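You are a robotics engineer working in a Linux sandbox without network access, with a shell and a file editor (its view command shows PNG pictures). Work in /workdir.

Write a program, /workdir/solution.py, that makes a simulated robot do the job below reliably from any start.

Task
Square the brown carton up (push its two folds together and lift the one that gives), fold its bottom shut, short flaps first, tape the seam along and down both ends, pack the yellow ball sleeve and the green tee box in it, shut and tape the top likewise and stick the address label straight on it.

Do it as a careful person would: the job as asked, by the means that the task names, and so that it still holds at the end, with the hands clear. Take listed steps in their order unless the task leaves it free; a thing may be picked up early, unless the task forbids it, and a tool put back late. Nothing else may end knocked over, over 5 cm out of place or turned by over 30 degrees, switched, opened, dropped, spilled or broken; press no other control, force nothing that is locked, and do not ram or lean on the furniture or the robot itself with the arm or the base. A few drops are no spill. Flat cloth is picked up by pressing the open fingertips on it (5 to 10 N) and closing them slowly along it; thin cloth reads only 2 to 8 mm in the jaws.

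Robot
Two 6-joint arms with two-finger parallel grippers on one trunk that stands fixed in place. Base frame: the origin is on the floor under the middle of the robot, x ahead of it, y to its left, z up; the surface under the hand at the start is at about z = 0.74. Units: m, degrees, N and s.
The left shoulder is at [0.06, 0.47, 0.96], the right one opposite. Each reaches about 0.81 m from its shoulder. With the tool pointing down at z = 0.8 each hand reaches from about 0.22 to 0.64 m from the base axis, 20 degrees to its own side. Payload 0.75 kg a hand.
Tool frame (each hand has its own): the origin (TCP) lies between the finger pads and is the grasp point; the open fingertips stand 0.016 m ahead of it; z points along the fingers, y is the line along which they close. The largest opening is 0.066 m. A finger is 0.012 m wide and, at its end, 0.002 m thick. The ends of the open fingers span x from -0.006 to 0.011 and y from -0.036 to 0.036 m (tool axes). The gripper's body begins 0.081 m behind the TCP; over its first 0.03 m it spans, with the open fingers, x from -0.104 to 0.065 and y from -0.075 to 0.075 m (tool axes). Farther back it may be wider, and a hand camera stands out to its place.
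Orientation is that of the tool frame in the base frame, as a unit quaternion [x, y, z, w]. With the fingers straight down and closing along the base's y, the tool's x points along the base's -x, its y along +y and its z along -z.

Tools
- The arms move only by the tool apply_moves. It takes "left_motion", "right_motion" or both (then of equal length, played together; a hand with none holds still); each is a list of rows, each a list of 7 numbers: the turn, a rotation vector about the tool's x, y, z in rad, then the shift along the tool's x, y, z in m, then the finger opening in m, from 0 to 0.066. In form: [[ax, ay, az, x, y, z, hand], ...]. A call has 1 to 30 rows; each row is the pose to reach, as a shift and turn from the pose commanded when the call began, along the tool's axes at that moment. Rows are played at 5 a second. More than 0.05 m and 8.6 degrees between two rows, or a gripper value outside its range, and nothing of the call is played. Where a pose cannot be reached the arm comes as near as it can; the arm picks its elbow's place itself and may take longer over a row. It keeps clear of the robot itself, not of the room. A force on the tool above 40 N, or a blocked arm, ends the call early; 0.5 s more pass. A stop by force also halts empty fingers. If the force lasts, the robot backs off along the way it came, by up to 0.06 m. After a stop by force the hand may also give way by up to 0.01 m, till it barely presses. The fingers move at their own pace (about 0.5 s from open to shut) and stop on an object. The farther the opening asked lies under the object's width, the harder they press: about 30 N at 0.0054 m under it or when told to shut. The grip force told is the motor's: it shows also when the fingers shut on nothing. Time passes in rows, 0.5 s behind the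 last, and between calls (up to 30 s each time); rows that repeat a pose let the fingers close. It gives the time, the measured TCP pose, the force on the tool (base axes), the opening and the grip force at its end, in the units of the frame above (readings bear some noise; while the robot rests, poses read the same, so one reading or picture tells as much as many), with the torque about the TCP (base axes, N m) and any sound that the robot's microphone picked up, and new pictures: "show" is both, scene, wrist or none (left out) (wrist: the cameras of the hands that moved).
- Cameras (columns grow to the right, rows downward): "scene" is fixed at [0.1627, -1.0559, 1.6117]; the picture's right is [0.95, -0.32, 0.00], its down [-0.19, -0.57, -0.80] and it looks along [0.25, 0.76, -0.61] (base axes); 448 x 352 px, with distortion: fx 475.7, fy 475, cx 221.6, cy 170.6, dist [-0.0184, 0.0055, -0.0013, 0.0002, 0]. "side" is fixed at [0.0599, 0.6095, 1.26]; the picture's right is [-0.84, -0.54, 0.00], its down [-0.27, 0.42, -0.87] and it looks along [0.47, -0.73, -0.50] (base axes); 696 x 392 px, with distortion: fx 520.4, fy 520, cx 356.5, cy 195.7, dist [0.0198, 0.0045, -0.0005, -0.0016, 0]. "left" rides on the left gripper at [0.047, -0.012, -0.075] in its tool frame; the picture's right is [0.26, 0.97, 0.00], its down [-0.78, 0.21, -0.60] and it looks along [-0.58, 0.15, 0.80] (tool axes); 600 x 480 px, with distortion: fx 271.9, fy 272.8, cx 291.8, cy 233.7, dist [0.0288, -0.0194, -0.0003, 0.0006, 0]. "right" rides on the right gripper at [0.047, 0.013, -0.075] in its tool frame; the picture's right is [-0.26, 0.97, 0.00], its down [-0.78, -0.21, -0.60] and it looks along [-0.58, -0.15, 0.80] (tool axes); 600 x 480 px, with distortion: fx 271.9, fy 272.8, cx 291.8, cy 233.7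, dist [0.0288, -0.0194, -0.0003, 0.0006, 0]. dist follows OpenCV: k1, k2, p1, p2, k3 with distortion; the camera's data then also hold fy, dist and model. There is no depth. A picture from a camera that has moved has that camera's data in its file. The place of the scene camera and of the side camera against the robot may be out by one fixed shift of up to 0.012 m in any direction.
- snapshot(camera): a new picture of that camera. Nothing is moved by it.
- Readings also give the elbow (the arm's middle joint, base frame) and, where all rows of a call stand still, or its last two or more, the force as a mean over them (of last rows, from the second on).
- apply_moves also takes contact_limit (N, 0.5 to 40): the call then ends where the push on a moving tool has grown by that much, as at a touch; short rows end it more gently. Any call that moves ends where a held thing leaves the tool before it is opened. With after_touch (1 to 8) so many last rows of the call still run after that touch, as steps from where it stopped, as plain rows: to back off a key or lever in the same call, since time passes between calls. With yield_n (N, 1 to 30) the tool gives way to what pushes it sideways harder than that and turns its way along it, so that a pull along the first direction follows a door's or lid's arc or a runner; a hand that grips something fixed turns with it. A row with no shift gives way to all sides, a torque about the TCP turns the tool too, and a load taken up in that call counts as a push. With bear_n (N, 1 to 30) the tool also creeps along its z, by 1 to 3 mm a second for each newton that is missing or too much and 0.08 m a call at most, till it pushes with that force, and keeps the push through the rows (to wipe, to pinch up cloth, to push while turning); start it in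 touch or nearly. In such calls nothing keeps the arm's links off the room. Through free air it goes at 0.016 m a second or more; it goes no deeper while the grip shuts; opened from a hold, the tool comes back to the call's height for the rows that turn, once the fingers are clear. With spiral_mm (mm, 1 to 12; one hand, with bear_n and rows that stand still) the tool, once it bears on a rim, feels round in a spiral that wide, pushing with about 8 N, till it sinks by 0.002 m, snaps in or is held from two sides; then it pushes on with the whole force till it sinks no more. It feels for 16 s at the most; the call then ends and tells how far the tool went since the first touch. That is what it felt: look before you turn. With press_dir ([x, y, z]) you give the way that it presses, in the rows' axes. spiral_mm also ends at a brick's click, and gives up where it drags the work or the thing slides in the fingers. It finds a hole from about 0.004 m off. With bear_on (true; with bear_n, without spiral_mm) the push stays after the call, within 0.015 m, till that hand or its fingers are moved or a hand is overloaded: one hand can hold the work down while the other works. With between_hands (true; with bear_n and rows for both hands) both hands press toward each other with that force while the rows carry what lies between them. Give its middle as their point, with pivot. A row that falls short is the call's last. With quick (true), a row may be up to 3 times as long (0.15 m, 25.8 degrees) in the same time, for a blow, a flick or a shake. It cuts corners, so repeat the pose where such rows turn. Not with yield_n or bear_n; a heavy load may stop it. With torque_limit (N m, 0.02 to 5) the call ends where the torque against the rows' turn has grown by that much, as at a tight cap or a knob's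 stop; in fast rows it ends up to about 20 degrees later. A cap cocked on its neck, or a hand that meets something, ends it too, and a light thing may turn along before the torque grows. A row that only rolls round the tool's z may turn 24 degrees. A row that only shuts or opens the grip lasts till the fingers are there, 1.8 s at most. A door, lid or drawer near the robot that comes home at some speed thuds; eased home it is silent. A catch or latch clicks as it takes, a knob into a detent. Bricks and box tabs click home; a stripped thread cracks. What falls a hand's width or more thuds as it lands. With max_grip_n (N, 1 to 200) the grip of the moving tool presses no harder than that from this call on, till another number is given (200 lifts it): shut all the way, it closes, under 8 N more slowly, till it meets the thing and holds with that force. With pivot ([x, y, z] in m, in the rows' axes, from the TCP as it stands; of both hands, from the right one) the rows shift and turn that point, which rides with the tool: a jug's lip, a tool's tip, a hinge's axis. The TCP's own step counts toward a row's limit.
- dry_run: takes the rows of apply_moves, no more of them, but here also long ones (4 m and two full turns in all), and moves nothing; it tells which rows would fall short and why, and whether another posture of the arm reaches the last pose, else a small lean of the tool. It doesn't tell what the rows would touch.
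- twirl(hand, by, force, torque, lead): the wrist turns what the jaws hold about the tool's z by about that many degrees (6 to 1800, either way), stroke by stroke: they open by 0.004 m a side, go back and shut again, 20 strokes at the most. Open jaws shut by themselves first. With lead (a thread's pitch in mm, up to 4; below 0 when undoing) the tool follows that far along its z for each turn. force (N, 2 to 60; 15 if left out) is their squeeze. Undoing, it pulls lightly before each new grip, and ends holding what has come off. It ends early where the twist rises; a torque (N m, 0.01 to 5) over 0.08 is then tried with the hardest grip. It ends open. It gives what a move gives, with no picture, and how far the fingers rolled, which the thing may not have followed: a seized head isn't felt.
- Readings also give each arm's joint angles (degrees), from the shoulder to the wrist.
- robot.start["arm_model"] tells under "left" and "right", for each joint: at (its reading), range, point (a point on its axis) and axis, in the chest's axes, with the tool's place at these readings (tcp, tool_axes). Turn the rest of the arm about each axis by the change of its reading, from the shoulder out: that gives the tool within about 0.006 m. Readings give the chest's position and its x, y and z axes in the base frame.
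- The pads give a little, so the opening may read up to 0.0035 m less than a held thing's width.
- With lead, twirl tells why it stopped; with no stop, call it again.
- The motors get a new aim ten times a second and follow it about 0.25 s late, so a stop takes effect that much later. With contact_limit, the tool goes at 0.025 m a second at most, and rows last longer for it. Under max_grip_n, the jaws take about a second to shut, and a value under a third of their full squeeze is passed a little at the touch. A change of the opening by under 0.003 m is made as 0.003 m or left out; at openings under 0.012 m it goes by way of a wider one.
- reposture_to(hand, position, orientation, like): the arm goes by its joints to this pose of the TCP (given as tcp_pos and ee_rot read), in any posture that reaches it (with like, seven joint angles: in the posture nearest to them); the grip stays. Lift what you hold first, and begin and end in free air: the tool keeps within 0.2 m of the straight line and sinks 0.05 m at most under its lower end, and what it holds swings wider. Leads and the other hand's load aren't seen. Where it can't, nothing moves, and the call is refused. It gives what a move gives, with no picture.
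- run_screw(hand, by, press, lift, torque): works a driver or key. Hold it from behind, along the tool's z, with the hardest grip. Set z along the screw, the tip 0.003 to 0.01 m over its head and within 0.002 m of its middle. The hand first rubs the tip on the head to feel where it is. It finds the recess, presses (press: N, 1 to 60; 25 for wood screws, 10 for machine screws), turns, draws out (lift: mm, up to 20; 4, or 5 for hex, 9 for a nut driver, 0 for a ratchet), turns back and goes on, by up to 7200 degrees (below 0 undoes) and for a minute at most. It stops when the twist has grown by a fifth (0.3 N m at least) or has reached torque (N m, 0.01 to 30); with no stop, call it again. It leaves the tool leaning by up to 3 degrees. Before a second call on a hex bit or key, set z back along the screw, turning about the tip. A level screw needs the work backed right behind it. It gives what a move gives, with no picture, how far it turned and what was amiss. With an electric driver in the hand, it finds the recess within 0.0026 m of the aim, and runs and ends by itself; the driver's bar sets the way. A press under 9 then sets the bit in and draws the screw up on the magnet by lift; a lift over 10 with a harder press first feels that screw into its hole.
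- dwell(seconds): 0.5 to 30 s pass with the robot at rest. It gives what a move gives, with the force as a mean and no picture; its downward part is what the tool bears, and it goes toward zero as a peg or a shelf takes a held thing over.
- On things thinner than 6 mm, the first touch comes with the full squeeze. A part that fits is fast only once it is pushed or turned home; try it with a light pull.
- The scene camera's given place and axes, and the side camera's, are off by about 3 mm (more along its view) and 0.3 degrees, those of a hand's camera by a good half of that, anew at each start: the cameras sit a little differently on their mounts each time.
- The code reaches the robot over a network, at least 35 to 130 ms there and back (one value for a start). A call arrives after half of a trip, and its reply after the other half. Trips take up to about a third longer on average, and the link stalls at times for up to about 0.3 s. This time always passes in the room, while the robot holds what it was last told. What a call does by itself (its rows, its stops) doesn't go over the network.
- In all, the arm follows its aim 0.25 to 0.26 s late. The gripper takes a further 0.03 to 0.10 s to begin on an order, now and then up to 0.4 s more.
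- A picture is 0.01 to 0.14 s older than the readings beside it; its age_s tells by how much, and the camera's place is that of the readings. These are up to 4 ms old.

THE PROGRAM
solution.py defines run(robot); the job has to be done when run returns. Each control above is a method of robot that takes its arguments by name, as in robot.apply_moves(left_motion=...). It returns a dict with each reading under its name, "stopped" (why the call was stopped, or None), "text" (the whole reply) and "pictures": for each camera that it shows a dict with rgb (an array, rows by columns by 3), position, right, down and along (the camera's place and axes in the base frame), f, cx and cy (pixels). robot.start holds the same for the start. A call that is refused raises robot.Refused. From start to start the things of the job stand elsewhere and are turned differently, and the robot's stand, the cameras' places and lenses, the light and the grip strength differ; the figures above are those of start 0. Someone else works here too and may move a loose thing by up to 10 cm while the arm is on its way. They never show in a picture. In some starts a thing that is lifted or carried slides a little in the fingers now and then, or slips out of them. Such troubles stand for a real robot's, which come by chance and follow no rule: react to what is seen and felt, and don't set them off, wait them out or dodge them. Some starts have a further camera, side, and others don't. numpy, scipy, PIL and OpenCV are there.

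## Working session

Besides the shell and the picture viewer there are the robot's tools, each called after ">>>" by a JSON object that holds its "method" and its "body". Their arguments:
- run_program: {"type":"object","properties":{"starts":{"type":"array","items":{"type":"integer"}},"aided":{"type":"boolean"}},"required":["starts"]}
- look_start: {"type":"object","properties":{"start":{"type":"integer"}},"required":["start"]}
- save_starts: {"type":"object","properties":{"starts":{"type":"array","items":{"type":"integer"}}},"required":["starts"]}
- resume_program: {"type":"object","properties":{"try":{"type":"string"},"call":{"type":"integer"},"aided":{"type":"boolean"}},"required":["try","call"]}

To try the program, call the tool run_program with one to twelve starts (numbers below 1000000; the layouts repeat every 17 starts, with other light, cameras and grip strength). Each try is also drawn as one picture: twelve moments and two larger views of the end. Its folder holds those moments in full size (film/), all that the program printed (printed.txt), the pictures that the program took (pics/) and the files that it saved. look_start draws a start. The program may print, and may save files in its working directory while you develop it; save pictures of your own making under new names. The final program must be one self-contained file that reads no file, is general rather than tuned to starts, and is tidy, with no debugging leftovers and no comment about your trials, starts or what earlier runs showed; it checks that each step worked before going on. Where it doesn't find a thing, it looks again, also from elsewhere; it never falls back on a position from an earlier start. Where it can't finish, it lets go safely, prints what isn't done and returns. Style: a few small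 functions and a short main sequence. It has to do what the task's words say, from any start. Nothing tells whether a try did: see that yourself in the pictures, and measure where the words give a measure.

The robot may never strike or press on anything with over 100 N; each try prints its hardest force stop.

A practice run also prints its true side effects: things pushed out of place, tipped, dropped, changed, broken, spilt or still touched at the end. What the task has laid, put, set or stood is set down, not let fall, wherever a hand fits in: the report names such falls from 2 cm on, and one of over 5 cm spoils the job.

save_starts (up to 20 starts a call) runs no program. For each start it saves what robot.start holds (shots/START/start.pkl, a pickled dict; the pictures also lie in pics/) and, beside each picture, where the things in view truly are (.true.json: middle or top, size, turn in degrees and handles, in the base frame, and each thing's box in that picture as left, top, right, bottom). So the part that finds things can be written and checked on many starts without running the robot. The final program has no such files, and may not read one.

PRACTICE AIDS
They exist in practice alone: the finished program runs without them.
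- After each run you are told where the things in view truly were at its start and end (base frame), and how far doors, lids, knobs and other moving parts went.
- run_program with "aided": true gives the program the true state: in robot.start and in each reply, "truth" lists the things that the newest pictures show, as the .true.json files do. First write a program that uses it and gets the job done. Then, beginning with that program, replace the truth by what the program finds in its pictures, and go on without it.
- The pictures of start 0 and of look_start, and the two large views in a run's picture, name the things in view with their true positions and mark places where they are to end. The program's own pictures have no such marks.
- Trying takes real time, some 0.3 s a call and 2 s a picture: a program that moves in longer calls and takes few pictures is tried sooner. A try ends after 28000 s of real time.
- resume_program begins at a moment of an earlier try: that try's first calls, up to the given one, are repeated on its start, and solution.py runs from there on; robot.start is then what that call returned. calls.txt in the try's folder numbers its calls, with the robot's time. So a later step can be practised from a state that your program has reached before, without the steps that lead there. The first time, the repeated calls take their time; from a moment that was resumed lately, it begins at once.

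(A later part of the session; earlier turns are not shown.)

```bash
cd /workdir/new && cat a_geom.py c_motion.py
```

```text
"""Set up a flat carton, pack it, tape it and label it, with two arms and their cameras.

Lengths are in metres and angles in degrees, but joint angles and rotation vectors are in radians.
A pose is a 4 x 4 matrix in the base frame. A box is a pair of a pose and three half sizes.
"""
import copy
from contextlib import contextmanager, suppress
from functools import partial
from itertools import combinations, product

import cv2
import numpy as np
from scipy.spatial.transform import Rotation

X, Y, Z = np.eye(3)
TABLE = 0.74
RANDOM = np.random.default_rng(0)


class Failed(Exception):
    """A step that did not work out."""


@contextmanager
def supposing(owner, **changes):
    """Plan for a while as if these attributes had other values."""
    before = {name: getattr(owner, name) for name in changes}
    vars(owner).update(changes)
    yield
    vars(owner).update(before)


# ---------------------------------------------------------------- geometry

def unit(v):
    return np.asarray(v, float) / np.linalg.norm(v, axis=-1, keepdims=True)


def turned(rotation_vector):
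    return cv2.Rodrigues(np.asarray(rotation_vector, float))[0]


def rot(axis, degrees):
    return turned(unit(axis) * np.radians(degrees))


def rotvec(R):
    return Rotation.from_matrix(R[:3, :3]).as_rotvec()


def heading(degrees):
    return rot(Z, degrees) @ X


def bearing(v):
    return np.degrees(np.arctan2(v[1], v[0]))


def tilt(toward, degrees):
    """Straight down, but leaning toward a level direction."""
    return unit(toward) * np.sin(np.radians(degrees)) - Z * np.cos(np.radians(degrees))


def axes(z, x=None, y=None):
    """The rotation with this z axis and, as nearly as may be, this x or y axis."""
    z = unit(z)
    y = unit(np.cross(z, x) if y is None else y - z * np.dot(y, z))
    return np.column_stack([np.cross(y, z), y, z])


def pose(position=(0, 0, 0), R=np.eye(3)):
    T = np.eye(4)
    T[:3, :3], T[:3, 3] = R, position
    return T


def inv(T):
    return pose(-T[:3, :3].T @ T[:3, 3], T[:3, :3].T)


def at(T, points):
    return np.asarray(points, float) @ T[:3, :3].T + T[:3, 3]


def moved(T, shift):
    return pose(T[:3, 3] + shift, T[:3, :3])


def swung(T, R):
    return pose(T[:3, 3], R @ T[:3, :3])


def distance(A, B):
    return np.linalg.norm(A[:3, 3] - B[:3, 3])


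def angle(A, B):
    return np.degrees(np.arccos(np.clip(((A[:3, :3] * B[:3, :3]).sum() - 1) / 2, -1, 1)))


def blend(A, B, share):
    return pose((1 - share) * A[:3, 3] + share * B[:3, 3], A[:3, :3] @ turned(share * rotvec(inv(A) @ B)))


def steps(A, goals, step, turn):
    """Poses that lead from A through the goals, at most this far apart."""
    out = []
    for B in goals:
        n = int(np.ceil(max(distance(A, B) / step, angle(A, B) / turn, 1)))
        out += [blend(A, B, (k + 1) / n) for k in range(n)]
        A = B
    return out


def block(corner, opposite):
    return pose((np.array(corner) + opposite) / 2), np.abs(np.array(opposite) - corner) / 2


def carried(T, boxes):
    return [(T @ B, half) for B, half in boxes]


def stacked(boxes):
    return [np.array(part) for part in zip(*boxes)]


def place(boxes, owner, local):
    """Points in the boxes, each given by its box's index and by coordinates from -1 to 1."""
    T, half = stacked(boxes)
    return np.einsum("nij,nj->ni", T[owner, :3, :3], local * half[owner]) + T[owner, :3, 3]


def corners(boxes):
    signs = np.array(list(product((-1, 1), repeat=3)))
    return place(boxes, np.repeat(np.arange(len(boxes)), 8), np.tile(signs, (len(boxes), 1)))


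def gap(these, those):
    """How far apart two lists of boxes are at least, up to 0.1; below 0 where they overlap."""
    if not those:
        return 0.1
    (A, half_a), (B, half_b) = stacked(these), stacked(those)
    between = np.einsum("aij,abi->abj", A[:, :3, :3], B[None, :, :3, 3] - A[:, None, :3, 3])
    outside = np.linalg.norm(np.maximum(np.abs(between) - half_a[:, None], 0), axis=2)
    a, b = np.nonzero(outside - np.linalg.norm(half_b, axis=1) < 0.1)
    R = np.einsum("nij,nik->nkj", A[a, :3, :3], B[b, :3, :3])
    ways = np.concatenate([np.broadcast_to(np.eye(3), R.shape), R, *[np.cross(e, R) for e in np.eye(3)]], 1)
    ways = ways / (np.linalg.norm(ways, axis=2, keepdims=True) + 1e-9)
    apart = (np.abs(ways @ between[a, b, :, None]) - np.abs(ways) @ half_a[a, :, None]
             - np.abs(ways @ R.transpose(0, 2, 1)) @ half_b[b, :, None])
    return np.where(np.abs(ways).max(2) > 0.5, apart[..., 0], -1).max(1).min(initial=0.1)


def lacking(room, wanted):
    """A cost for having less room than is wanted."""
    return (max(wanted - room, 0) / wanted) ** 2


def first_hit(boxes, origin, rays):
    """How far along each ray the nearest of the boxes lies; inf where there is none."""
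    nearest = np.full(len(rays), np.inf)
    for T, half in boxes:
        start, way = at(inv(T), origin), rays @ T[:3, :3] + 1e-12
        a, b = (-half - start) / way, (half - start) / way
        enter, leave = np.minimum(a, b).max(1), np.maximum(a, b).min(1)
        nearest = np.where((0 < enter) & (enter < leave), np.minimum(nearest, enter), nearest)
    return nearest


# ---------------------------------------------------------------- kinematics

SIDES = ("left", "right")
SIGN = {"left": -1.0, "right": 1.0}
SHOULDER = {"left": np.array([0.06, 0.47, 0.96]), "right": np.array([0.06, -0.47, 0.96])}
LOWEST, HIGHEST = np.radians([[-175, -104, 2, -175, -105, -175], [175, 70, 178, 175, 126, 175]])
HOME = np.radians([15, -5, 90, 0, 85, 0])
HAND, OPEN = 0.2, 0.066
PALM = [block([-0.022, -0.075, -0.072], [0.022, 0.075, -0.1]), block([0.022, -0.03, -0.073], [0.065, 0.03, -0.1]),
        block([-0.115, -0.035, -0.09], [-0.04, 0.035, -0.137]), block([-0.03, -0.03, -0.1], [0.03, 0.03, -0.22])]


def tool(tip, z, x=None, y=None):
    """The tool pose that has its fingertips at this point."""
    R = axes(z, x, y)
    return pose(tip - 0.016 * R[:, 2], R)


def backed(T, by):
    return T @ pose(-by * Z)


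class Chain:
    """An arm's geometry. `error` holds its joints' offsets, its base's shift and turn, and its links' excess lengths."""

    def __init__(self, side, error=np.zeros(14)):
        self.signs, self.offset = np.array([SIGN[side], 1, 1, SIGN[side], 1, SIGN[side]]), error[:6]
        self.base = pose(SHOULDER[side] + error[6:9], turned(error[9:12]))
        self.upper_arm, self.forearm = np.array([0.0595, 0, 0.3 + error[12]]), 0.3 + error[13]

    def shifted(self, by):
        other = copy.copy(self)
        other.base = moved(self.base, by)
        return other

    def places(self, q):
        """The elbow's place, the wrist's place and the tool's pose at these joint readings."""
        a = self.signs * (q + self.offset)
        R = self.base[:3, :3] @ turned(a[0] * Z) @ turned(a[1] * Y)
        elbow = self.base[:3, 3] + R @ self.upper_arm
        R = R @ turned(a[2] * Y)
        wrist = elbow + self.forearm * R[:, 2]
        R = R @ turned(a[3] * Z) @ turned(a[4] * Y) @ turned(a[5] * Z)
        return elbow, wrist, pose(wrist + HAND * R[:, 2], R)

    def forward(self, q):
        return self.places(q)[2]

    def solutions(self, T):
        """All joint readings, with the elbow up, that give this tool pose."""
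        T = inv(self.base) @ T
        reach, upper, fore = T[:3, 3] - HAND * T[:3, 2], np.linalg.norm(self.upper_arm), self.forearm
        cosine = (reach @ reach - upper ** 2 - fore ** 2) / (2 * upper * fore)
        if abs(cosine) > 1:
            return []
        bend, yaw, crook = np.arccos(cosine), np.arctan2(reach[1], reach[0]), np.arcsin(self.upper_arm[0] / upper)
        lift = np.arctan2(np.hypot(*reach[:2]), reach[2]) - np.arctan2(fore * np.sin(bend), upper + fore * cosine)
        M = (turned(yaw * Z) @ turned((lift + bend) * Y)).T @ T[:3, :3]
        both = [[yaw, lift - crook, bend + crook, np.arctan2(k * M[1, 2], k * M[0, 2]),
                 k * np.arccos(np.clip(M[2, 2], -1, 1)), np.arctan2(k * M[2, 1], -k * M[2, 0])] for k in (1, -1)]
        return [q for q in self.signs * both - self.offset if np.all(LOWEST <= q) and np.all(q <= HIGHEST)]

    def follow(self, q, poses):
        """The joint readings that lead on from q through the poses, or None."""
        qs = [q]
        for T in poses:
            near = [q for q in self.solutions(T) if np.abs(q - qs[-1]).max() < 0.9]
            if not near:
                return None
            qs.append(near[0])
        return qs[1:]

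    def postures(self, path):
        """The ways in which the arm can follow a path: how awkward each is, and its joint readings."""
        if not all(map(self.solutions, path)):
            return
        poses = steps(path[0], path, 0.025, 10)
        for qs in filter(None, [self.follow(first, poses) for first in self.solutions(path[0])]):
            room = np.minimum(qs - LOWEST, HIGHEST - qs).min(0) - [0, 0, 0.2, 0, 0, 0]
            tight = np.maximum(0.35 - np.r_[room, np.abs(qs)[:, 4].min()], 0)
            if room.min() > 0.1:
                yield 20 * tight @ tight + 0.03 * np.abs(qs)[:, [3, 5]].max(0).sum(), qs

    def lag(self, q, way, load, push):
        """How far each joint rests from its command: last moved that way, with a load in kg, pushing with a force."""
        def work(q):
            elbow, wrist, T = self.places(q)
            weight = 9.8 * (1.1 * elbow[2] + 0.9 * wrist[2] + 0.9 * (T[2, 3] - 0.09 * T[2, 2]))
            return np.array([weight, T[:3, 3] @ (push + 9.8 * load * Z)])

        own, outer = (work(q) - [work(q + 1e-4 * u) for u in np.eye(6)]).T / 1e-4
        friction = [0.1, 0.12, 0.2, 0.22, 0.22, 0.2] + np.abs(own) * [0, 0.06, 0.055, 0, 0, 0]
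        sag = own * [0, 0.106, 0.105, 0.5, 0.33, 0] + outer * [0.72, 0.17, 0.17, 0.55, 0.4, 0.5]
        return np.radians(sag - way * friction)


def travelled(a, b):
    """How far a part of the arm may move between two sets of joint angles."""
    return np.abs(b - a) @ [0.6, 0.6, 0.45, 0.22, 0.22, 0.15]


def fingers(width):
    sections = (0.01, 0.006, 0.016, -0.005), (0.018, 0.015, -0.005, -0.03), (0.026, 0.024, -0.03, -0.072)
    return [block([-x, k * width / 2, front], [x, k * (width / 2 + y), back])
            for k in (1, -1) for x, y, front, back in sections]


def limb(a, b):
    R = axes(b - a, y=np.cross(b - a, Z + 1e-3 * X))
    return pose((a + b) / 2, R), np.array([0.03, 0.03, np.linalg.norm(b - a) / 2 + 0.02])


# ---------------------------------------------------------------- the robot

FURNITURE = [block([0, -2, 0], [2, 2, TABLE]), block([-0.3, -0.6, 0], [0.19, 0.6, 0.83])]


class Arm:
    """One arm. The robot reckons by the `nominal` chain; true poses come from `chain`, which is the `calibrated` one,
    shifted by what the hand's camera last saw."""

    def __init__(self, rig, side):
        self.rig, self.side, self.camera = rig, side, None
        self.chain = self.calibrated = self.nominal = Chain(side)
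        self.held = self.in_hand = self.taken = self.origin = None
        self.grip = OPEN
        self.halt()

    def halt(self):
        """Take the place where the arm is as the one that it was sent to."""
        self.goal, self.sent, self.way = self.q, self.nominal.forward(self.q), np.zeros(6)
        self.push = self.pushed = np.zeros(3)

    @property
    def q(self):
        return np.radians(np.delete(self.rig.last[f"{self.side}_joint angles"], 2))

    @property
    def other(self):
        return self.rig.arms[self.side == "left"]

    @property
    def width(self):
        return self.rig.last[f"{self.side}_width"]

    @property
    def tcp(self):
        return self.chain.forward(self.q)

    @property
    def aim(self):
        return self.chain.forward(self.goal)

    def take(self, thing):
        """From now on the thing goes with the hand."""
        self.held, self.origin, thing.floor = thing, thing.T, None
        self.in_hand = inv(self.tcp) @ thing.T
        self.taken = self.in_hand[:3, :3]

    def leave(self, T, floor=TABLE):
        """The thing that was held now rests about at T."""
        self.held.T, self.held.floor = T, floor
        self.held.grounded()
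        self.held = None

    def body(self, q):
        elbow, wrist, T = self.chain.places(q)
        return carried(T, PALM) + [limb(elbow, wrist)]

    def front(self, q):
        load = carried(self.in_hand, self.held.parts()) if self.held else []
        return carried(self.chain.forward(q), fingers(self.width) + load)

    def obstacles(self, but=None):
        other = self.other
        return self.rig.furniture + self.rig.boxes(but, self.held) + other.body(other.goal) + other.front(other.goal)

    def command(self, q, way, push):
        """The pose to ask for, so that the arm gets to these joint angles in spite of sag and friction."""
        return self.nominal.forward(q - self.chain.lag(q, way, self.held.mass if self.held else 0, push))

    def plan(self, poses):
        """For each pose the joint angles, the way in which each joint last moved, and the command."""
        qs, way, plan = self.chain.follow(self.goal, poses), self.way, []
        if qs is None:
            raise Failed(f"the {self.side} hand cannot follow its path")
        for before, q, push in zip([self.goal] + qs, qs, np.linspace(self.pushed, self.push, len(qs) + 1)[1:]):
            way = np.clip(way + (q - before) / 0.003, -1, 1)
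            plan.append((q, way, self.command(q, way, push)))
        return plan

    def move(self, *goals, grip=None, step=0.025, **options):
        return self.rig.play({self: steps(self.aim, goals, step, 6)}, grip, **options)

    def shift(self, by, **options):
        return self.move(moved(self.aim, by), **options)

    def jaws(self, width, force=200):
        self.move(self.aim, self.aim, grip=width, max_grip_n=force)

    def grasp(self, T, force, least, most):
        """Go to T and shut the jaws there, on something of a thickness within these bounds."""
        self.move(T, step=0.012)
        self.jaws(0, force)
        if not least <= self.width <= most:
            raise Failed(f"the {self.side} hand missed its hold")

    def let_go(self, width=0.035):
        self.push = np.zeros(3)
        self.jaws(width)
        self.move(backed(self.aim, 0.06), step=0.015)

    def lift_off(self):
        self.push = np.zeros(3)
        self.move(moved(self.aim, 0.015 * Z), backed(moved(self.aim, 0.015 * Z), 0.04), step=0.008)

    def press(self, force, T):
        """Press with this force on what lies about at T; gives how far off it turned out to be."""
        self.push, offset = force, np.zeros(3)
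        for _ in range(6):
            self.move(moved(T, offset), moved(T, offset), step=0.005)
            sunk = (self.tcp - self.aim)[:3, 3] @ unit(force)
            offset = offset + sunk * unit(force)
            if abs(sunk) < 0.0015:
                return offset
        raise Failed(f"the {self.side} hand found nothing to press on")

    def repose(self, q):
        """Go to these joint angles by the joints."""
        way = np.sign(q - self.goal)
        T = self.command(q, way, self.push)
        try:
            reply = self.rig.robot.reposture_to(hand=self.side, position=T[:3, 3].tolist(), like=np.insert(np.degrees(q), 2, 0).tolist(),
                                                orientation=Rotation.from_matrix(T[:3, :3]).as_quat().tolist())
        except self.rig.robot.Refused:
            if np.abs(q - self.goal).max() < 0.1:
                raise Failed(f"the {self.side} arm finds no way") from None
            self.repose((self.goal + q) / 2)
            return self.repose(q)
        self.sent, self.goal, self.way, self.pushed = T, q, way, self.push
        if self.rig.note(reply):
            raise Failed(f"the {self.side} arm was stopped on its way")

    def route(self, q):
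        """Joint angles to pass on the way to q, round whatever is in the way."""
        boxes = self.obstacles()
        ends = [(end, gap(self.body(end) + self.front(end), boxes) - 0.002) for end in (self.goal, q)]

        def clear(a, b):
            share = 0.0
            while True:
                here = a + (b - a) * min(share, 1)
                room = gap(self.body(here) + self.front(here), boxes)
                if room < min(0.03, *[least + 0.07 * travelled(here, end) for end, least in ends]):
                    return False
                if share >= 1:
                    return True
                share += max(0.025, room) / (travelled(a, b) + 1e-9)

        trees = [[self.goal]], [[q]]
        for turn in range(3000):
            grown, other = trees[turn % 2], trees[1 - turn % 2]
            path = grown[RANDOM.integers(len(grown))]
            if turn:
                step = RANDOM.uniform(0.1, 0.9) * RANDOM.normal([0, -0.3, -0.1, 0, 0, 0], [0.5, 0.3, 0.3, 0.7, 0.7, 0.7])
                via = np.clip(path[-1] + step, LOWEST + [0, 0.9, 0.3, 0.1, 0.1, 0.1], HIGHEST - [0, 0.1, 0.5, 0.1, 0.1, 0.1])
                if not clear(via, path[-1]):
                    continue
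                path = path + [via]
                grown.append(path)
            rest = min(other, key=lambda branch: travelled(branch[-1], path[-1]))
            if clear(path[-1], rest[-1]):
                path, route = rest + path[::-1] if turn % 2 else path + rest[::-1], []
                while len(path) > 1:
                    path = path[next(k for k in range(len(path) - 1, 0, -1) if k == 1 or clear(path[0], path[k])):]
                    route.append(path[0])
                return route
        raise Failed(f"the {self.side} arm finds no free way")

    def travel(self, q):
        self.chain = self.calibrated
        for via in self.route(q):
            for between in np.linspace(self.goal, via, int(np.abs(via - self.goal).max() / 1.3) + 2)[1:]:
                self.repose(between)

    def choose(self, path, options=((),), work=None, boxes=None, dislike=None, margin=0.012):
        """The option whose path(*option) is easiest and clearest: its cost, itself and its first joint angles.

        The hand keeps clear of the boxes; the fingers and what they hold keep clear of all things but the `work`."""
        boxes, others, best = boxes or self.obstacles(), self.rig.boxes(work, self.held), (np.inf, None, None)
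        ways = [(cost + 0.05 * travelled(self.goal, qs[0]) + (dislike(*option) if dislike else 0), option, qs)
                for option in options for cost, qs in self.chain.postures(path(*option))]
        for cost, option, qs in sorted(ways, key=lambda way: way[0]):
            if cost >= best[0]:
                break
            room = min(gap([box for q in qs for box in self.body(q)], boxes),
                       gap([box for q in qs for box in self.front(q)], others))
            cost += 2 * lacking(room, margin)
            if cost < best[0] and room > -0.004:
                best = cost, option, qs[0]
        return best

    def begin(self, path, options=((),), work=None, width=None, look=True, **rules):
        """Go to the start of the best path and give its option; choose anew if the work is seen to be elsewhere."""
        options = list(options)
        if width is not None and width != self.grip:
            self.jaws(width)
        for _ in range(4):
            _, option, q = self.choose(path, options, work, **rules)
            if option is None:
                raise Failed(f"the {self.side} hand has no room for its work")
            self.travel(q)
            if not (work and look):
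                return option
            if self.rig.locate(work) < 0.015:
                self.move(path(*option)[0])
                return option
        raise Failed(f"the {work.name} does not stay in place")

    def watch(self, thing, around=80):
        """Go out of the way, to where the hand's camera looks at a thing from about this far round on its own side."""
        def path(azimuth, lean, away):
            toward = heading(SIGN[self.side] * azimuth)
            R = axes(tilt(toward, lean), x=-toward)
            return [pose(thing.T[:3, 3] - R @ at(self.camera.mount, away * unit([0, -0.25, 1])), R)]

        self.begin(path, product(range(-20, 121, 20), (0, 15, 30, 45), (0.42, 0.52, 0.65, 0.8)), margin=0.05,
                   dislike=lambda azimuth, lean, away: abs(azimuth - around) / 100 + abs(lean - 15) / 200 + 3 * away)


class Rig:
    """Both arms, the cameras, and what is known of the room."""

    def __init__(self, robot):
        self.robot, self.last = robot, robot.start
        self.furniture, self.things = FURNITURE, []
        self.arms = self.left, self.right = Arm(self, "left"), Arm(self, "right")
        self.cameras = []
        for name, picture in robot.start["pictures"].items():
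            arm, T = dict(zip(SIDES, self.arms)).get(name), pose(picture["position"], axes(picture["along"], x=picture["right"]))
            self.cameras.append(Camera(name, picture, inv(arm.tcp) @ T if arm else T, arm))
            if arm:
                arm.camera = self.cameras[-1]

    def boxes(self, *but):
        return [box for thing in self.things if thing not in but for box in thing.boxes()]

    def note(self, reply):
        """Take in the robot's reply; gives why it stopped, if it did. A stop takes the push off both arms."""
        self.last, stopped = reply, reply.get("stopped") or ""
        for arm in self.arms:
            if stopped:
                arm.halt()
            if arm.held:
                arm.held.T = arm.tcp @ arm.in_hand
                if f"({arm.side} hand): the held thing left" in stopped:
                    arm.leave(pose(arm.held.T[:3, 3], arm.origin[:3, :3]))
        return stopped

    def heard(self, sound):
        return any(line.startswith("heard") and sound in line for line in self.last["text"].splitlines())

    def rows(self, paths, grip):
        """Plans for paths of equal length, with their steps split to the size that a row may have."""
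        rows = {arm: [] for arm in paths}
        widths = {arm: np.broadcast_to(arm.grip if grip is None else grip, len(path)) for arm, path in paths.items()}
        for k, step in enumerate(zip(*[arm.plan(path) for arm, path in paths.items()])):
            before = [rows[arm][-1][2] if k else arm.sent for arm in paths]
            n = max(len(steps(A, [B], 0.048, 8.3)) for A, (_, _, B) in zip(before, step))
            for arm, A, (q, way, B) in zip(paths, before, step):
                rows[arm] += [(q, way, blend(A, B, (i + 1) / n), widths[arm][k]) for i in range(n)]
        return rows

    def play(self, paths, grip=None, **options):
        """Play the arms' paths together; tells whether a touch that was asked for ended them."""
        rows = self.rows(paths, grip)
        for first in range(0, max(map(len, rows.values())), 30):
            batch = {arm: rows[arm][first:first + 30] for arm in paths}
            motions = {f"{arm.side}_motion": [[*rotvec(inv(arm.sent) @ T), *(inv(arm.sent) @ T)[:3, 3], float(width)]
                                              for _, _, T, width in batch[arm]] for arm in paths}
            reply = self.robot.apply_moves(**motions, **options)
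            for arm in paths:
                (arm.goal, arm.way, arm.sent, arm.grip), arm.pushed = batch[arm][-1], arm.push
            stopped, short = self.note(reply), [arm for arm in paths if f"{arm.side} hand out of reach" in reply["text"]]
            for arm in paths if "row's line" in stopped else ():
                arm.sent = arm.command(arm.q, arm.way, arm.push)
            for arm in short:
                arm.halt()
                arm.repose(arm.goal)
            if stopped and "contact_limit" in options and "held thing left" not in stopped:
                return True
            if short or stopped:
                raise Failed(f"a move ended early ({stopped or 'out of reach'})")
        return False

    def together(self, *stages, arms=None, step=0.025, turn=6.0):
        """Move the hands together through stages, each with a pose for either hand."""
        paths = {arm: [arm.aim] for arm in arms or self.arms}
        for stage in stages:
            n = max(len(steps(path[-1], [T], step, turn)) for path, T in zip(paths.values(), stage))
            for path, T in zip(paths.values(), stage):
                path += [blend(path[-1], T, (k + 1) / n) for k in range(n)]
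        self.play({arm: path[1:] for arm, path in paths.items()})

    def view(self, camera):
        parts = []
        for arm in self.arms:
            parts += carried(arm.tcp, fingers(arm.width))
            if arm is not camera.arm:
                parts += arm.body(arm.q) + [limb(SHOULDER[arm.side], arm.chain.places(arm.q)[0])]
        return View(camera, camera.arm.tcp @ camera.mount if camera.arm else camera.mount).without(parts)

    def shoot(self, view):
        return view.develop(self.robot.snapshot(camera=view.camera.name)["pictures"][view.camera.name])

    def views(self, points):
        """New pictures from the cameras that have some of the points in view."""
        self.note(self.robot.dwell(seconds=0.5))
        return [self.shoot(view) for view in map(self.view, self.cameras) if view.sees(points).mean() > 0.15]

    def locate(self, *things, reach=(0.12, 0.12, 0.5), guises=()):
        """Bring the poses of things, and those of the hands, up to date; gives how far off the first thing was."""
        views, before = self.views(scatter(things[0].looks(), 60)), corners(things[0].boxes())
        holding = [arm for arm in self.arms if arm.held in things]
        for arm in holding:
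            arm.held.T = swivelled(views, arm.held, arm.tcp, self.boxes(arm.held))
        for view, shifted in zip(views, sight(views, things, self.boxes(*things), reach, guises=guises)):
            if view.camera.arm:
                view.camera.arm.chain = view.camera.arm.chain.shifted((shifted.T - view.T)[:3, 3])
        for arm in holding:
            arm.in_hand = inv(arm.tcp) @ arm.held.T
        return np.linalg.norm(corners(things[0].boxes()) - before, axis=1).max()

    def redder(self, points, beside):
        """The share of the points that the cameras show redder than the points beside them."""
        votes = np.zeros(len(points))
        for view in self.views(points):
            free = (first_hit(self.boxes(), view.T[:3, 3], points - view.T[:3, 3]) > 1) & view.sees(points) & view.sees(beside)
            votes += free * np.clip(np.subtract(*sample(view.tint[..., 0], view.project([points, beside]))) - 0.06, -0.06, 0.06)
        return np.mean(votes > 0)
```

```bash
cd /workdir/new && sed -n 1,440p e_steps.py
```

```text
# ---------------------------------------------------------------- setting down, and trying again

def from_above(*path):
    return [moved(path[0], 0.06 * Z), *path]


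def put_down(arm, place):
    """Set down what the hand holds, and let go."""
    hand = place @ pose(inv(arm.in_hand)[:3, 3], arm.taken.T)
    arm.begin(lambda: [moved(hand, 0.11 * Z), hand], margin=0.004)
    arm.move(moved(hand, 0.012 * Z), step=0.012)
    arm.leave(place)
    arm.move(moved(hand, 0.002 * Z), step=0.003)
    arm.jaws(min(arm.width + 0.025, OPEN))
    arm.shift(0.07 * Z, step=0.015)


def withdraw(arm):
    """Put back what the hand holds, and get it clear of whatever it touches."""
    arm.push = np.zeros(3)
    with suppress(Failed):
        if arm.held:
            put_down(arm, arm.origin)
        else:
            arm.let_go(np.clip(arm.width, 0.035, OPEN))


def seek(rig, thing, arms, guises=()):
    """Look for a thing with these hands, from several sides if need be."""
    for around, reach in ((80, (0.12, 0.12, 0.8)), (40, (0.3, 0.3, 1.6)), (110, (0.5, 0.5, 1.6))):
        with suppress(Failed):
            for arm in arms:
                arm.watch(thing, around)
            return rig.locate(thing, reach=reach, guises=guises)
    raise Failed(f"the {thing.name} is lost")


def strayed(rig, *things):
    """How far the first thing is from where it was thought to be, as far as the cameras show it from where they are."""
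    try:
        return rig.locate(*things)
    except Failed:
        return 0.0


def attempt(step, rig, thing, *more, arms=None):
    """Do a step on a thing; where that fails, get the hands clear, look again and begin the step anew."""
    for _ in range(6):
        try:
            return step(rig, thing, *more)
        except Failed as why:
            print(f"Beginning a step anew, as {why}.")
        for arm in arms or rig.arms:
            withdraw(arm)
        seek(rig, thing, arms or rig.arms, thing.guises())
        for arm in arms or rig.arms:
            arm.watch(rig.carton)
    return step(rig, thing, *more)


def dragging(carton, goal, x, z, lean, toward):
    """The path of a hand whose fingertips press on the carton's top, over the spot x, z, and draw it to a pose."""
    T = tool(np.r_[at(carton.T, [x, 0, z])[:2], corners(carton.boxes())[:, 2].max()], tilt(heading(toward), lean), x=-heading(toward))
    return from_above(T, goal @ inv(carton.T) @ T)


def drag(rig, carton, goal, spots):
    """Draw the carton toward a pose, with each of the hands on the best of its spots."""
    paths = [dragging(carton, goal, *arm.begin(partial(dragging, carton, goal), spots[arm], carton, OPEN)) for arm in spots]
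    rig.together([moved(end, arm.press(-7 * Z, start)) for arm, (_, start, end) in zip(spots, paths)], arms=spots, step=0.01)
    carton.T = goal
    for arm in spots:
        arm.lift_off()
    rig.locate(carton, reach=(0.05, 0.05, 0.4))


def brushing(rig, start, end):
    """A cost for how close the carton comes to other things on its way between two poses."""
    way = [box for s in np.linspace(0.2, 1, 5) for box in rig.carton.placed(blend(start, end, s)).boxes()]
    return lacking(gap(way, rig.furniture[1:] + rig.boxes(rig.carton)), 0.025)


def next_stop(rig, start, goal):
    """Where to draw the carton next on its way to a pose, round what is in the way."""
    direct = blend(start, goal, 0.1 / max(distance(start, goal), 0.1))
    stops = [pose(start[:3, 3] + rot(Z, a) @ (direct - start)[:3, 3], direct[:3, :3]) for a in range(-60, 61, 15)]
    return min(stops, key=lambda stop: distance(stop, goal) / 0.05 + max(brushing(rig, start, stop), brushing(rig, goal, goal)))


def slide(rig, carton, goal, hand):
    """Bring the carton to a pose. One hand only draws it along; it takes both to turn it, as it lies flat."""
    goal, directions = carton.placed(goal).T, range(-180, 180, 45)
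    ends = {arm: list(product([-0.14 * SIGN[arm.side]], (-0.03, 0.03, 0.08), (0, 12), directions)) for arm in rig.arms}
    for _ in range(8):
        stop = next_stop(rig, carton.T, goal)
        if carton.skew < 10 and angle(carton.T, goal) > 6 and all(
                arm.choose(partial(dragging, carton, stop), ends[arm], carton)[0] < 1 for arm in ends):
            drag(rig, carton, stop, ends)
        elif distance(carton.T, goal) > 0.015:
            hand.other.watch(carton)
            stop = next_stop(rig, carton.T, pose(goal[:3, 3], carton.T[:3, :3]))
            drag(rig, carton, stop, {hand: list(product([0], [0], (0, 12), directions))})
        else:
            return
    raise Failed("the carton does not slide into place")


# ---------------------------------------------------------------- squaring the carton

def fold(skew):
    """Where the fold that gives is, in the frame of the wall that lies on the table."""
    return LENGTH / 2 * X + WIDTH * heading(skew)


def on_lying(carton, tip, lean, x):
    """A tool pose given in the frame of the wall that lies on the table: x toward the fold that gives, y up."""
    return carton.T @ carton.wall(2) @ tool(tip, rot(Z, lean) @ -Y, x=x)


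def at_low_fold(carton, off, along, k):
    return on_lying(carton, np.array([-LENGTH / 2 - 0.001 - off, -CARD, along]), 45, k * Z)


LOW_FOLD = list(product((0, -0.015, 0.015), (-1, 1)))


def at_high_fold(carton, skew, off=0.0):
    return on_lying(carton, fold(skew) + [0.005 + off, 0.001, 0], -38, X)


def on_upper_wall(carton, skew, side):
    along, lean = {"left": (0.16, 35), "right": (0.04, -17)}[side]
    return on_lying(carton, fold(skew) + [-along, 0.005, 0], lean, SIGN[side] * X)


def push_folds(rig, carton):
    """Push the two folds together and lift the one that gives, till the walls stand upright."""
    left, right = rig.arms
    first = carton.skew if carton.skew > 10 else 0
    spot = left.begin(lambda *spot: from_above(at_low_fold(carton, 0.012, *spot)), LOW_FOLD, carton, 0.0, margin=0.005,
                      dislike=lambda along, _: 20 * abs(along))
    right.begin(lambda: from_above(at_high_fold(carton, first, 0.012), at_high_fold(carton, 90)), work=carton, width=OPEN)
    low = moved(at_low_fold(carton, 0, *spot), left.press(-4 * Z, at_low_fold(carton, 0.012, *spot)))
    offset = np.zeros(3) if first else right.press(-4 * Z, at_high_fold(carton, 0, 0.012))
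    right.move(moved(at_high_fold(carton, first, 0.012), offset), step=0.01)
    foot = (carton.T @ carton.wall(2))[:3, :3]
    for skew, force in ((0, 0), (0, 22), (0, 22), (3, 22), (10, 22), (20, 22), (40, 12), (60, 10), (75, 10), (88, 6)):
        if skew >= first:
            right.push = force * foot @ unit(-LENGTH / 2 * X - fold(skew) - 0.05 * Y * (skew > 20))
            left.push, right.push = -right.push * [1, 1, 0] - 3 * Z, right.push - 3 * Z * (skew == 0)
            rig.together(*[(low, moved(at_high_fold(carton, skew), offset))] * 2, step=0.005 if skew < 40 else 0.01)
    carton.become(carton.skewed(91))
    carton.spread = RACKING
    left.push, right.push = np.zeros(3), -2 * foot[:, 0] - 11 * Z
    rig.together(*[(left.aim, right.aim)] * 3)
    left.shift(0.015 * Z - 0.02 * foot[:, 0], step=0.005)


def overbend(rig, carton):
    """While the left hand keeps the walls up, the right one takes over and bends them on, for they spring back."""
    left, right = rig.arms

    def top(side, skew=None):
        return on_upper_wall(carton, skew or carton.skew, side)

    left.begin(lambda: from_above(top("left")), work=carton, width=OPEN)
    if carton.skew < 75:
        raise Failed("the fold did not give")
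    left.press(-10 * Z, top("left"))
    right.push = np.zeros(3)
    right.move(moved(right.aim, 0.015 * Z), moved(top("right"), 0.015 * Z), step=0.008)
    offset = right.press(-10 * Z, top("right"))
    left.lift_off()
    left.watch(carton, 100)
    for skew in (100, 110, 120, 130, 134):
        right.push = carton.T[:3, 0] - np.interp(skew, (100, 120), (10, 3)) * Z
        right.move(moved(top("right", skew), offset), step=0.01)
    right.push = np.zeros(3)
    right.move(*[moved(top("right", skew), offset) for skew in range(130, 75, -5)], step=0.01)
    carton.become(carton.skewed(80))
    right.lift_off()


def square(rig, carton):
    carton.spread = SLIDING if carton.skew < 10 else RACKING
    if carton.skew < 10:
        slide(rig, carton, rig.squaring_place, rig.right)
    push_folds(rig, carton)
    overbend(rig, carton)
    rig.locate(carton)
    if carton.skew < 65:
        raise Failed("the carton fell flat again")


def over_edge(x, lean, k):
    """The tool's pose in a flap's frame, with the jaws over the flap's end."""
    return tool(np.array([x, -CARD / 2, FLAP - 0.028]), rot(Y, lean) @ -Z, y=k * Y)


def standing_up(carton, place, lean, k):
    """The path of the hand that takes the lying carton by its topmost flap and stands it at a place."""
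    goal, hold = carton.placed(place).T, carton.crease(3) @ over_edge(0, lean, k)
    taken = carton.T @ swung(hold, rot(X, 15))
    halfway = blend(carton.T, goal, 0.4)
    halfway[2, 3] = TABLE + 0.19
    return [backed(taken, 0.06), taken, halfway @ hold, moved(goal, 0.045 * Z) @ hold, moved(goal, 0.001 * Z) @ hold]


STANDING_UP = list(product((-10, -20, -35, -50, -65), (1, -1)))


def stand_up(rig, carton):
    arm = rig.right
    if carton.T[2, 2] > 0.9:
        return
    if carton.skew < 65:
        square(rig, carton)
    path = partial(standing_up, carton, rig.bench)
    _, taken, *rest = path(*arm.begin(path, STANDING_UP, carton, 0.04, dislike=lambda lean, k: abs(lean + 20) / 100))
    arm.grasp(taken, 22, 0.001, 0.014)
    arm.take(carton)
    arm.move(*rest, step=0.012)
    arm.leave(rig.bench)
    carton.spread = FLAPPING
    arm.let_go()


# ---------------------------------------------------------------- folding the flaps

def beside(rig, arm, side):
    """What the hand has to keep clear of while it works on a flap."""
    return arm.obstacles(rig.carton) + carried(rig.carton.T, rig.carton.parts(but=side))


def take_flap(arm, T):
    arm.grasp(T, 22, 0.001, 0.012)


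def hold(rig, carton, arm, place):
    """Take the near long flap, slide the carton to a place, and lean the flap out of the short flaps' way."""
    def path(lean, k):
        hand = over_edge(0.07 * SIGN[arm.side], lean * SIGN[arm.side], k)
        return [backed(carton.flap(2) @ hand, 0.06), carton.flap(2) @ hand, carton.placed(place).flap(2, -6) @ hand]

    option = arm.begin(path, product((15, 30, 45, 60), (1, -1)), carton, 0.035, dislike=lambda lean, k: ((lean - 35) / 60) ** 2)
    _, start, end = path(*option)
    take_flap(arm, start)
    arm.move(moved(end, 0.002 * Z), end, step=0.01)
    carton.T, carton.upper[2] = carton.placed(place).T, -3


def crease_short(rig, carton):
    """Break the right short flap's crease by bending it in the jaws, or else a push on it would rack the walls."""
    arm = rig.right

    def bent(x, lean, k, folds):
        return [moved(carton.flap(1, a), 0.002 * Z) @ over_edge(x, lean, k) for a in folds]

    def path(x, lean, k, to):
        poses = bent(x, lean, k, np.linspace(carton.upper[1], to, 4))
        return [backed(poses[0], 0.06), *poses]

    *grip, to = arm.begin(path, product((-0.035, 0, 0.035), range(-45, 46, 15), (1, -1), (36, 42, 48)), carton, 0.035,
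                          boxes=beside(rig, arm, 1), dislike=lambda x, lean, k, to: (lean / 90) ** 2 - to / 25)
    take_flap(arm, path(*grip, to)[1])
    arm.move(*bent(*grip, np.r_[np.linspace(carton.upper[1], to, 12), np.linspace(to, 20, 5)]))
    carton.upper[1] = 20
    arm.let_go()


def push_short(rig, carton, side, to):
    """Push a short flap over with the shut fingertips, close to the wall that is held; gives the way back."""
    arm, near = rig.arms[side], 1 - 2 * side

    def pushing(option, folds, off=0.0):
        sway, lean, k = option
        tips = [rot(X, -a) @ [0.042 * near, -CARD - 0.002 - off, 0.056] for a in folds]
        return [carton.flap(side, 0) @ tool(tip, rot(Y, sway) @ tilt(Y, lean), x=k * X) for tip in tips]

    def path(*option):
        return pushing(option, [carton.upper[side]], 0.045) + pushing(option, np.linspace(carton.upper[side], to, 5))

    option = arm.begin(path, product(range(-30, 31, 15), (15, 30), (1, -1)), carton, 0.0, boxes=beside(rig, arm, side))
    arm.move(*pushing(option, [carton.upper[side]], 0.008))
    arm.move(*pushing(option, np.linspace(carton.upper[side], to, 28)), step=0.005)
    carton.upper[side] = 90
    return pushing(option, np.linspace(to, 50, 8)) + pushing(option, [40], 0.04)


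def pinch_short(rig, carton):
    """Pinch the right short flap down against its wall, so that it springs back no further than shut."""
    arm = rig.right

    def path(x, sway, k):
        return [carton.flap(1, 0) @ tool(np.array([x, y, z]), rot(Y, -sway) @ -Z, x=k * X)
                for y, z in ((0.018, 0.07), (0.018, -0.026), (0, -0.026))]

    above, wide, narrow = path(*arm.begin(path, product((0.015, 0.03, 0.04, 0.05), (10, 20, 30), (1, -1)), carton, OPEN,
                                          look=False, boxes=beside(rig, arm, 1), margin=0.02))
    arm.move(wide, step=0.008)
    with suppress(Failed):  # the flap's end slips along the pad, which the robot may take for a loss
        arm.move(*[blend(wide, narrow, s) for s in (0.25, 0.5, 0.75)], grip=[0.055, 0.045, 0.035])
    with suppress(Failed):
        arm.move(narrow, narrow, grip=0.009)
    with suppress(Failed):
        arm.move(*[blend(narrow, wide, s) for s in (0.5, 1, 1)], grip=[0.04, 0.055, 0.055])
    arm.move(wide, above, grip=0.055)
    carton.upper[1] = 90


def bend_long(rig, carton, side, back_to):
    """The right hand takes a long flap by its side edge, bends it over and eases it back a way; it keeps hold."""
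    arm, end = rig.right, 1 if side == 2 else -1

    def bent(lean, k, folds):
        hand = tool(np.array([end * (LENGTH / 2 - 0.023), -CARD / 2, 0.06]), rot(Y, end * lean) @ -Z, y=k * Y)
        return [carton.flap(side, a) @ hand for a in folds]

    def path(*grip):
        poses = bent(*grip, np.linspace(carton.upper[side], 78, 4))
        return [backed(poses[0], 0.06), *poses]

    grip = arm.begin(path, product((60, 75, 90, 105), (1, -1)), carton, 0.035, boxes=beside(rig, arm, side),
                     dislike=lambda lean, k: ((lean - 90) / 60) ** 2)
    take_flap(arm, path(*grip)[1])
    if side == 2:
        carton.T = carton.placed(rig.bench).T
        arm.move(path(*grip)[1], step=0.01)
    arm.move(*bent(*grip, np.r_[np.linspace(carton.upper[side], 78, 16), np.linspace(78, back_to, 6)]))
    carton.upper[side] = back_to - 3


def on_flaps(rig, carton, way):
    """Bring the left hand over the seam; gives its poses on a way of places across and above the seam."""
    def path(lean, k):
        return [carton.T @ tool(np.array([0.065, y, TOP + z]), tilt(-X, lean), y=k * Y) for y, z in way]

    return path(*rig.left.begin(path, product((30, 40, 45), (1, -1)), carton, OPEN, dislike=lambda lean, k: -lean / 100))


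def press_flaps(rig, carton, T):
    rig.left.press(-12 * Z, T)
    rig.left.jaws(0.036)
    if rig.left.press(-16 * Z, T)[2] > 0.012:
        raise Failed("the flaps do not lie flat")
    carton.upper[:] = 90


def shut_right(rig, carton):
    """Fold the right short flap in, while the left hand holds the carton."""
    if not carton.lower.any() and carton.upper[1] < 12:
        crease_short(rig, carton)
    hold(rig, carton, rig.left, rig.bench)
    rig.right.move(*push_short(rig, carton, 1, 110), step=0.01)
    carton.upper[1] = 56
    pinch_short(rig, carton)


def shut_left(rig, carton):
    """Fold the left short flap in, and the far long flap over it, which then keeps it from coming up."""
    hold(rig, carton, rig.right, rig.bench)
    rig.left.let_go()
    way_back = push_short(rig, carton, 0, 99)
    rig.right.let_go()
    bend_long(rig, carton, 3, 33)
    rig.right.let_go()
    rig.left.move(*way_back, step=0.01)
    rig.left.watch(carton)


def shut_long(rig, carton):
    """Fold the near long flap over, and press both long flaps down with the left hand, which stays there."""
    bend_long(rig, carton, 2, 62)
    _, *over, half, flat = on_flaps(rig, carton, ((-0.027, 0.097), (-0.027, 0.055), (-0.004, 0.044), (0.002, 0.025), (0, 0.002)))
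    rig.left.move(*over, step=0.008)
    rig.left.push = -6 * Z
    rig.left.move(half, step=0.004)
    rig.right.let_go(0.025)
    press_flaps(rig, carton, flat)


def shut(rig, carton):
    for step in (shut_right, shut_left, shut_long):
        attempt(step, rig, carton)


# ---------------------------------------------------------------- taping

def take_gun(rig, gun):
    """Take the gun by the front of its handle; as it is lifted, it tips till the handle's end bears on the hand.

    It belongs where it first lay, or where someone else has put it since."""
    arm = rig.right

    def path(lean):
        T = gun.T @ pose([-0.055, -0.018, -0.003], axes(tilt(X, lean), x=-X))
        return [moved(T, 0.12 * Z), T]

    left_at = gun.T
    lifted, taken = path(*arm.begin(path, [(34,), (26,), (18,), (10,)], gun, 0.045, margin=0.002, dislike=lambda lean: -lean / 40))
    if distance(gun.T, left_at) > 0.03:
        rig.gun_place = gun.T
    arm.grasp(taken, 200, 0.012, 0.026)
    arm.take(gun)
    arm.origin, arm.in_hand = rig.gun_place, inv(pose([-0.061, -0.018, -0.005], axes(tilt(X, 38), x=-X)))
    arm.move(lifted, step=0.01)


def rolling(rig, x, z, lean=0.0, pry=0.0):
    """The tool's pose with the gun upright and its roller x along the seam and z above the carton's top."""
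    R = rot(Y, lean) @ axes(Y, x=-Z)
    T = pose(np.array([x, 0, TOP + z]) - R @ ROLLER, R) @ inv(rig.right.in_hand)
    return rig.carton.T @ swung(T, rot(Y, -pry))


WALL, TAPE_START, TAPE_END = -LENGTH / 2 - CARD - ROLLER_RADIUS, -0.048, 0.03


def roll_up(rig, carton):
    """Stick the tape's end on the right wall and roll it up to the wall's edge."""
    arm, hand = rig.right, partial(rolling, rig)
    arm.begin(lambda: [hand(WALL - 0.04, 0.02), hand(WALL, TAPE_START, 8), hand(WALL, TAPE_START, 8, 18), hand(WALL, 0.012),
                       hand(TAPE_END, 0.012), hand(TAPE_END, 0.11, -25)], work=carton, look=False)
    rig.locate(carton, rig.gun)
    arm.move(hand(WALL - 0.04, 0.02), hand(WALL - 0.02, TAPE_START, 8))
    arm.push = 4 * carton.T[:3, 0]
    for pry in range(8, 24, 3):
        arm.move(hand(WALL, TAPE_START, 8, pry), step=0.005)
        if rig.heard("rip"):
            break
    arm.move(hand(WALL, TAPE_START, 8, pry + 2), hand(WALL, 0.002, 8, pry + 2), step=0.003)
    arm.push = np.zeros(3)
    arm.move(hand(WALL - 0.003, 0.004, 8), hand(WALL, 0.026, 4), step=0.005)


def roll_along(rig, carton):
    """Roll the tape on along the seam to beyond its middle, and cut it."""
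    arm, hand = rig.right, partial(rolling, rig)
```

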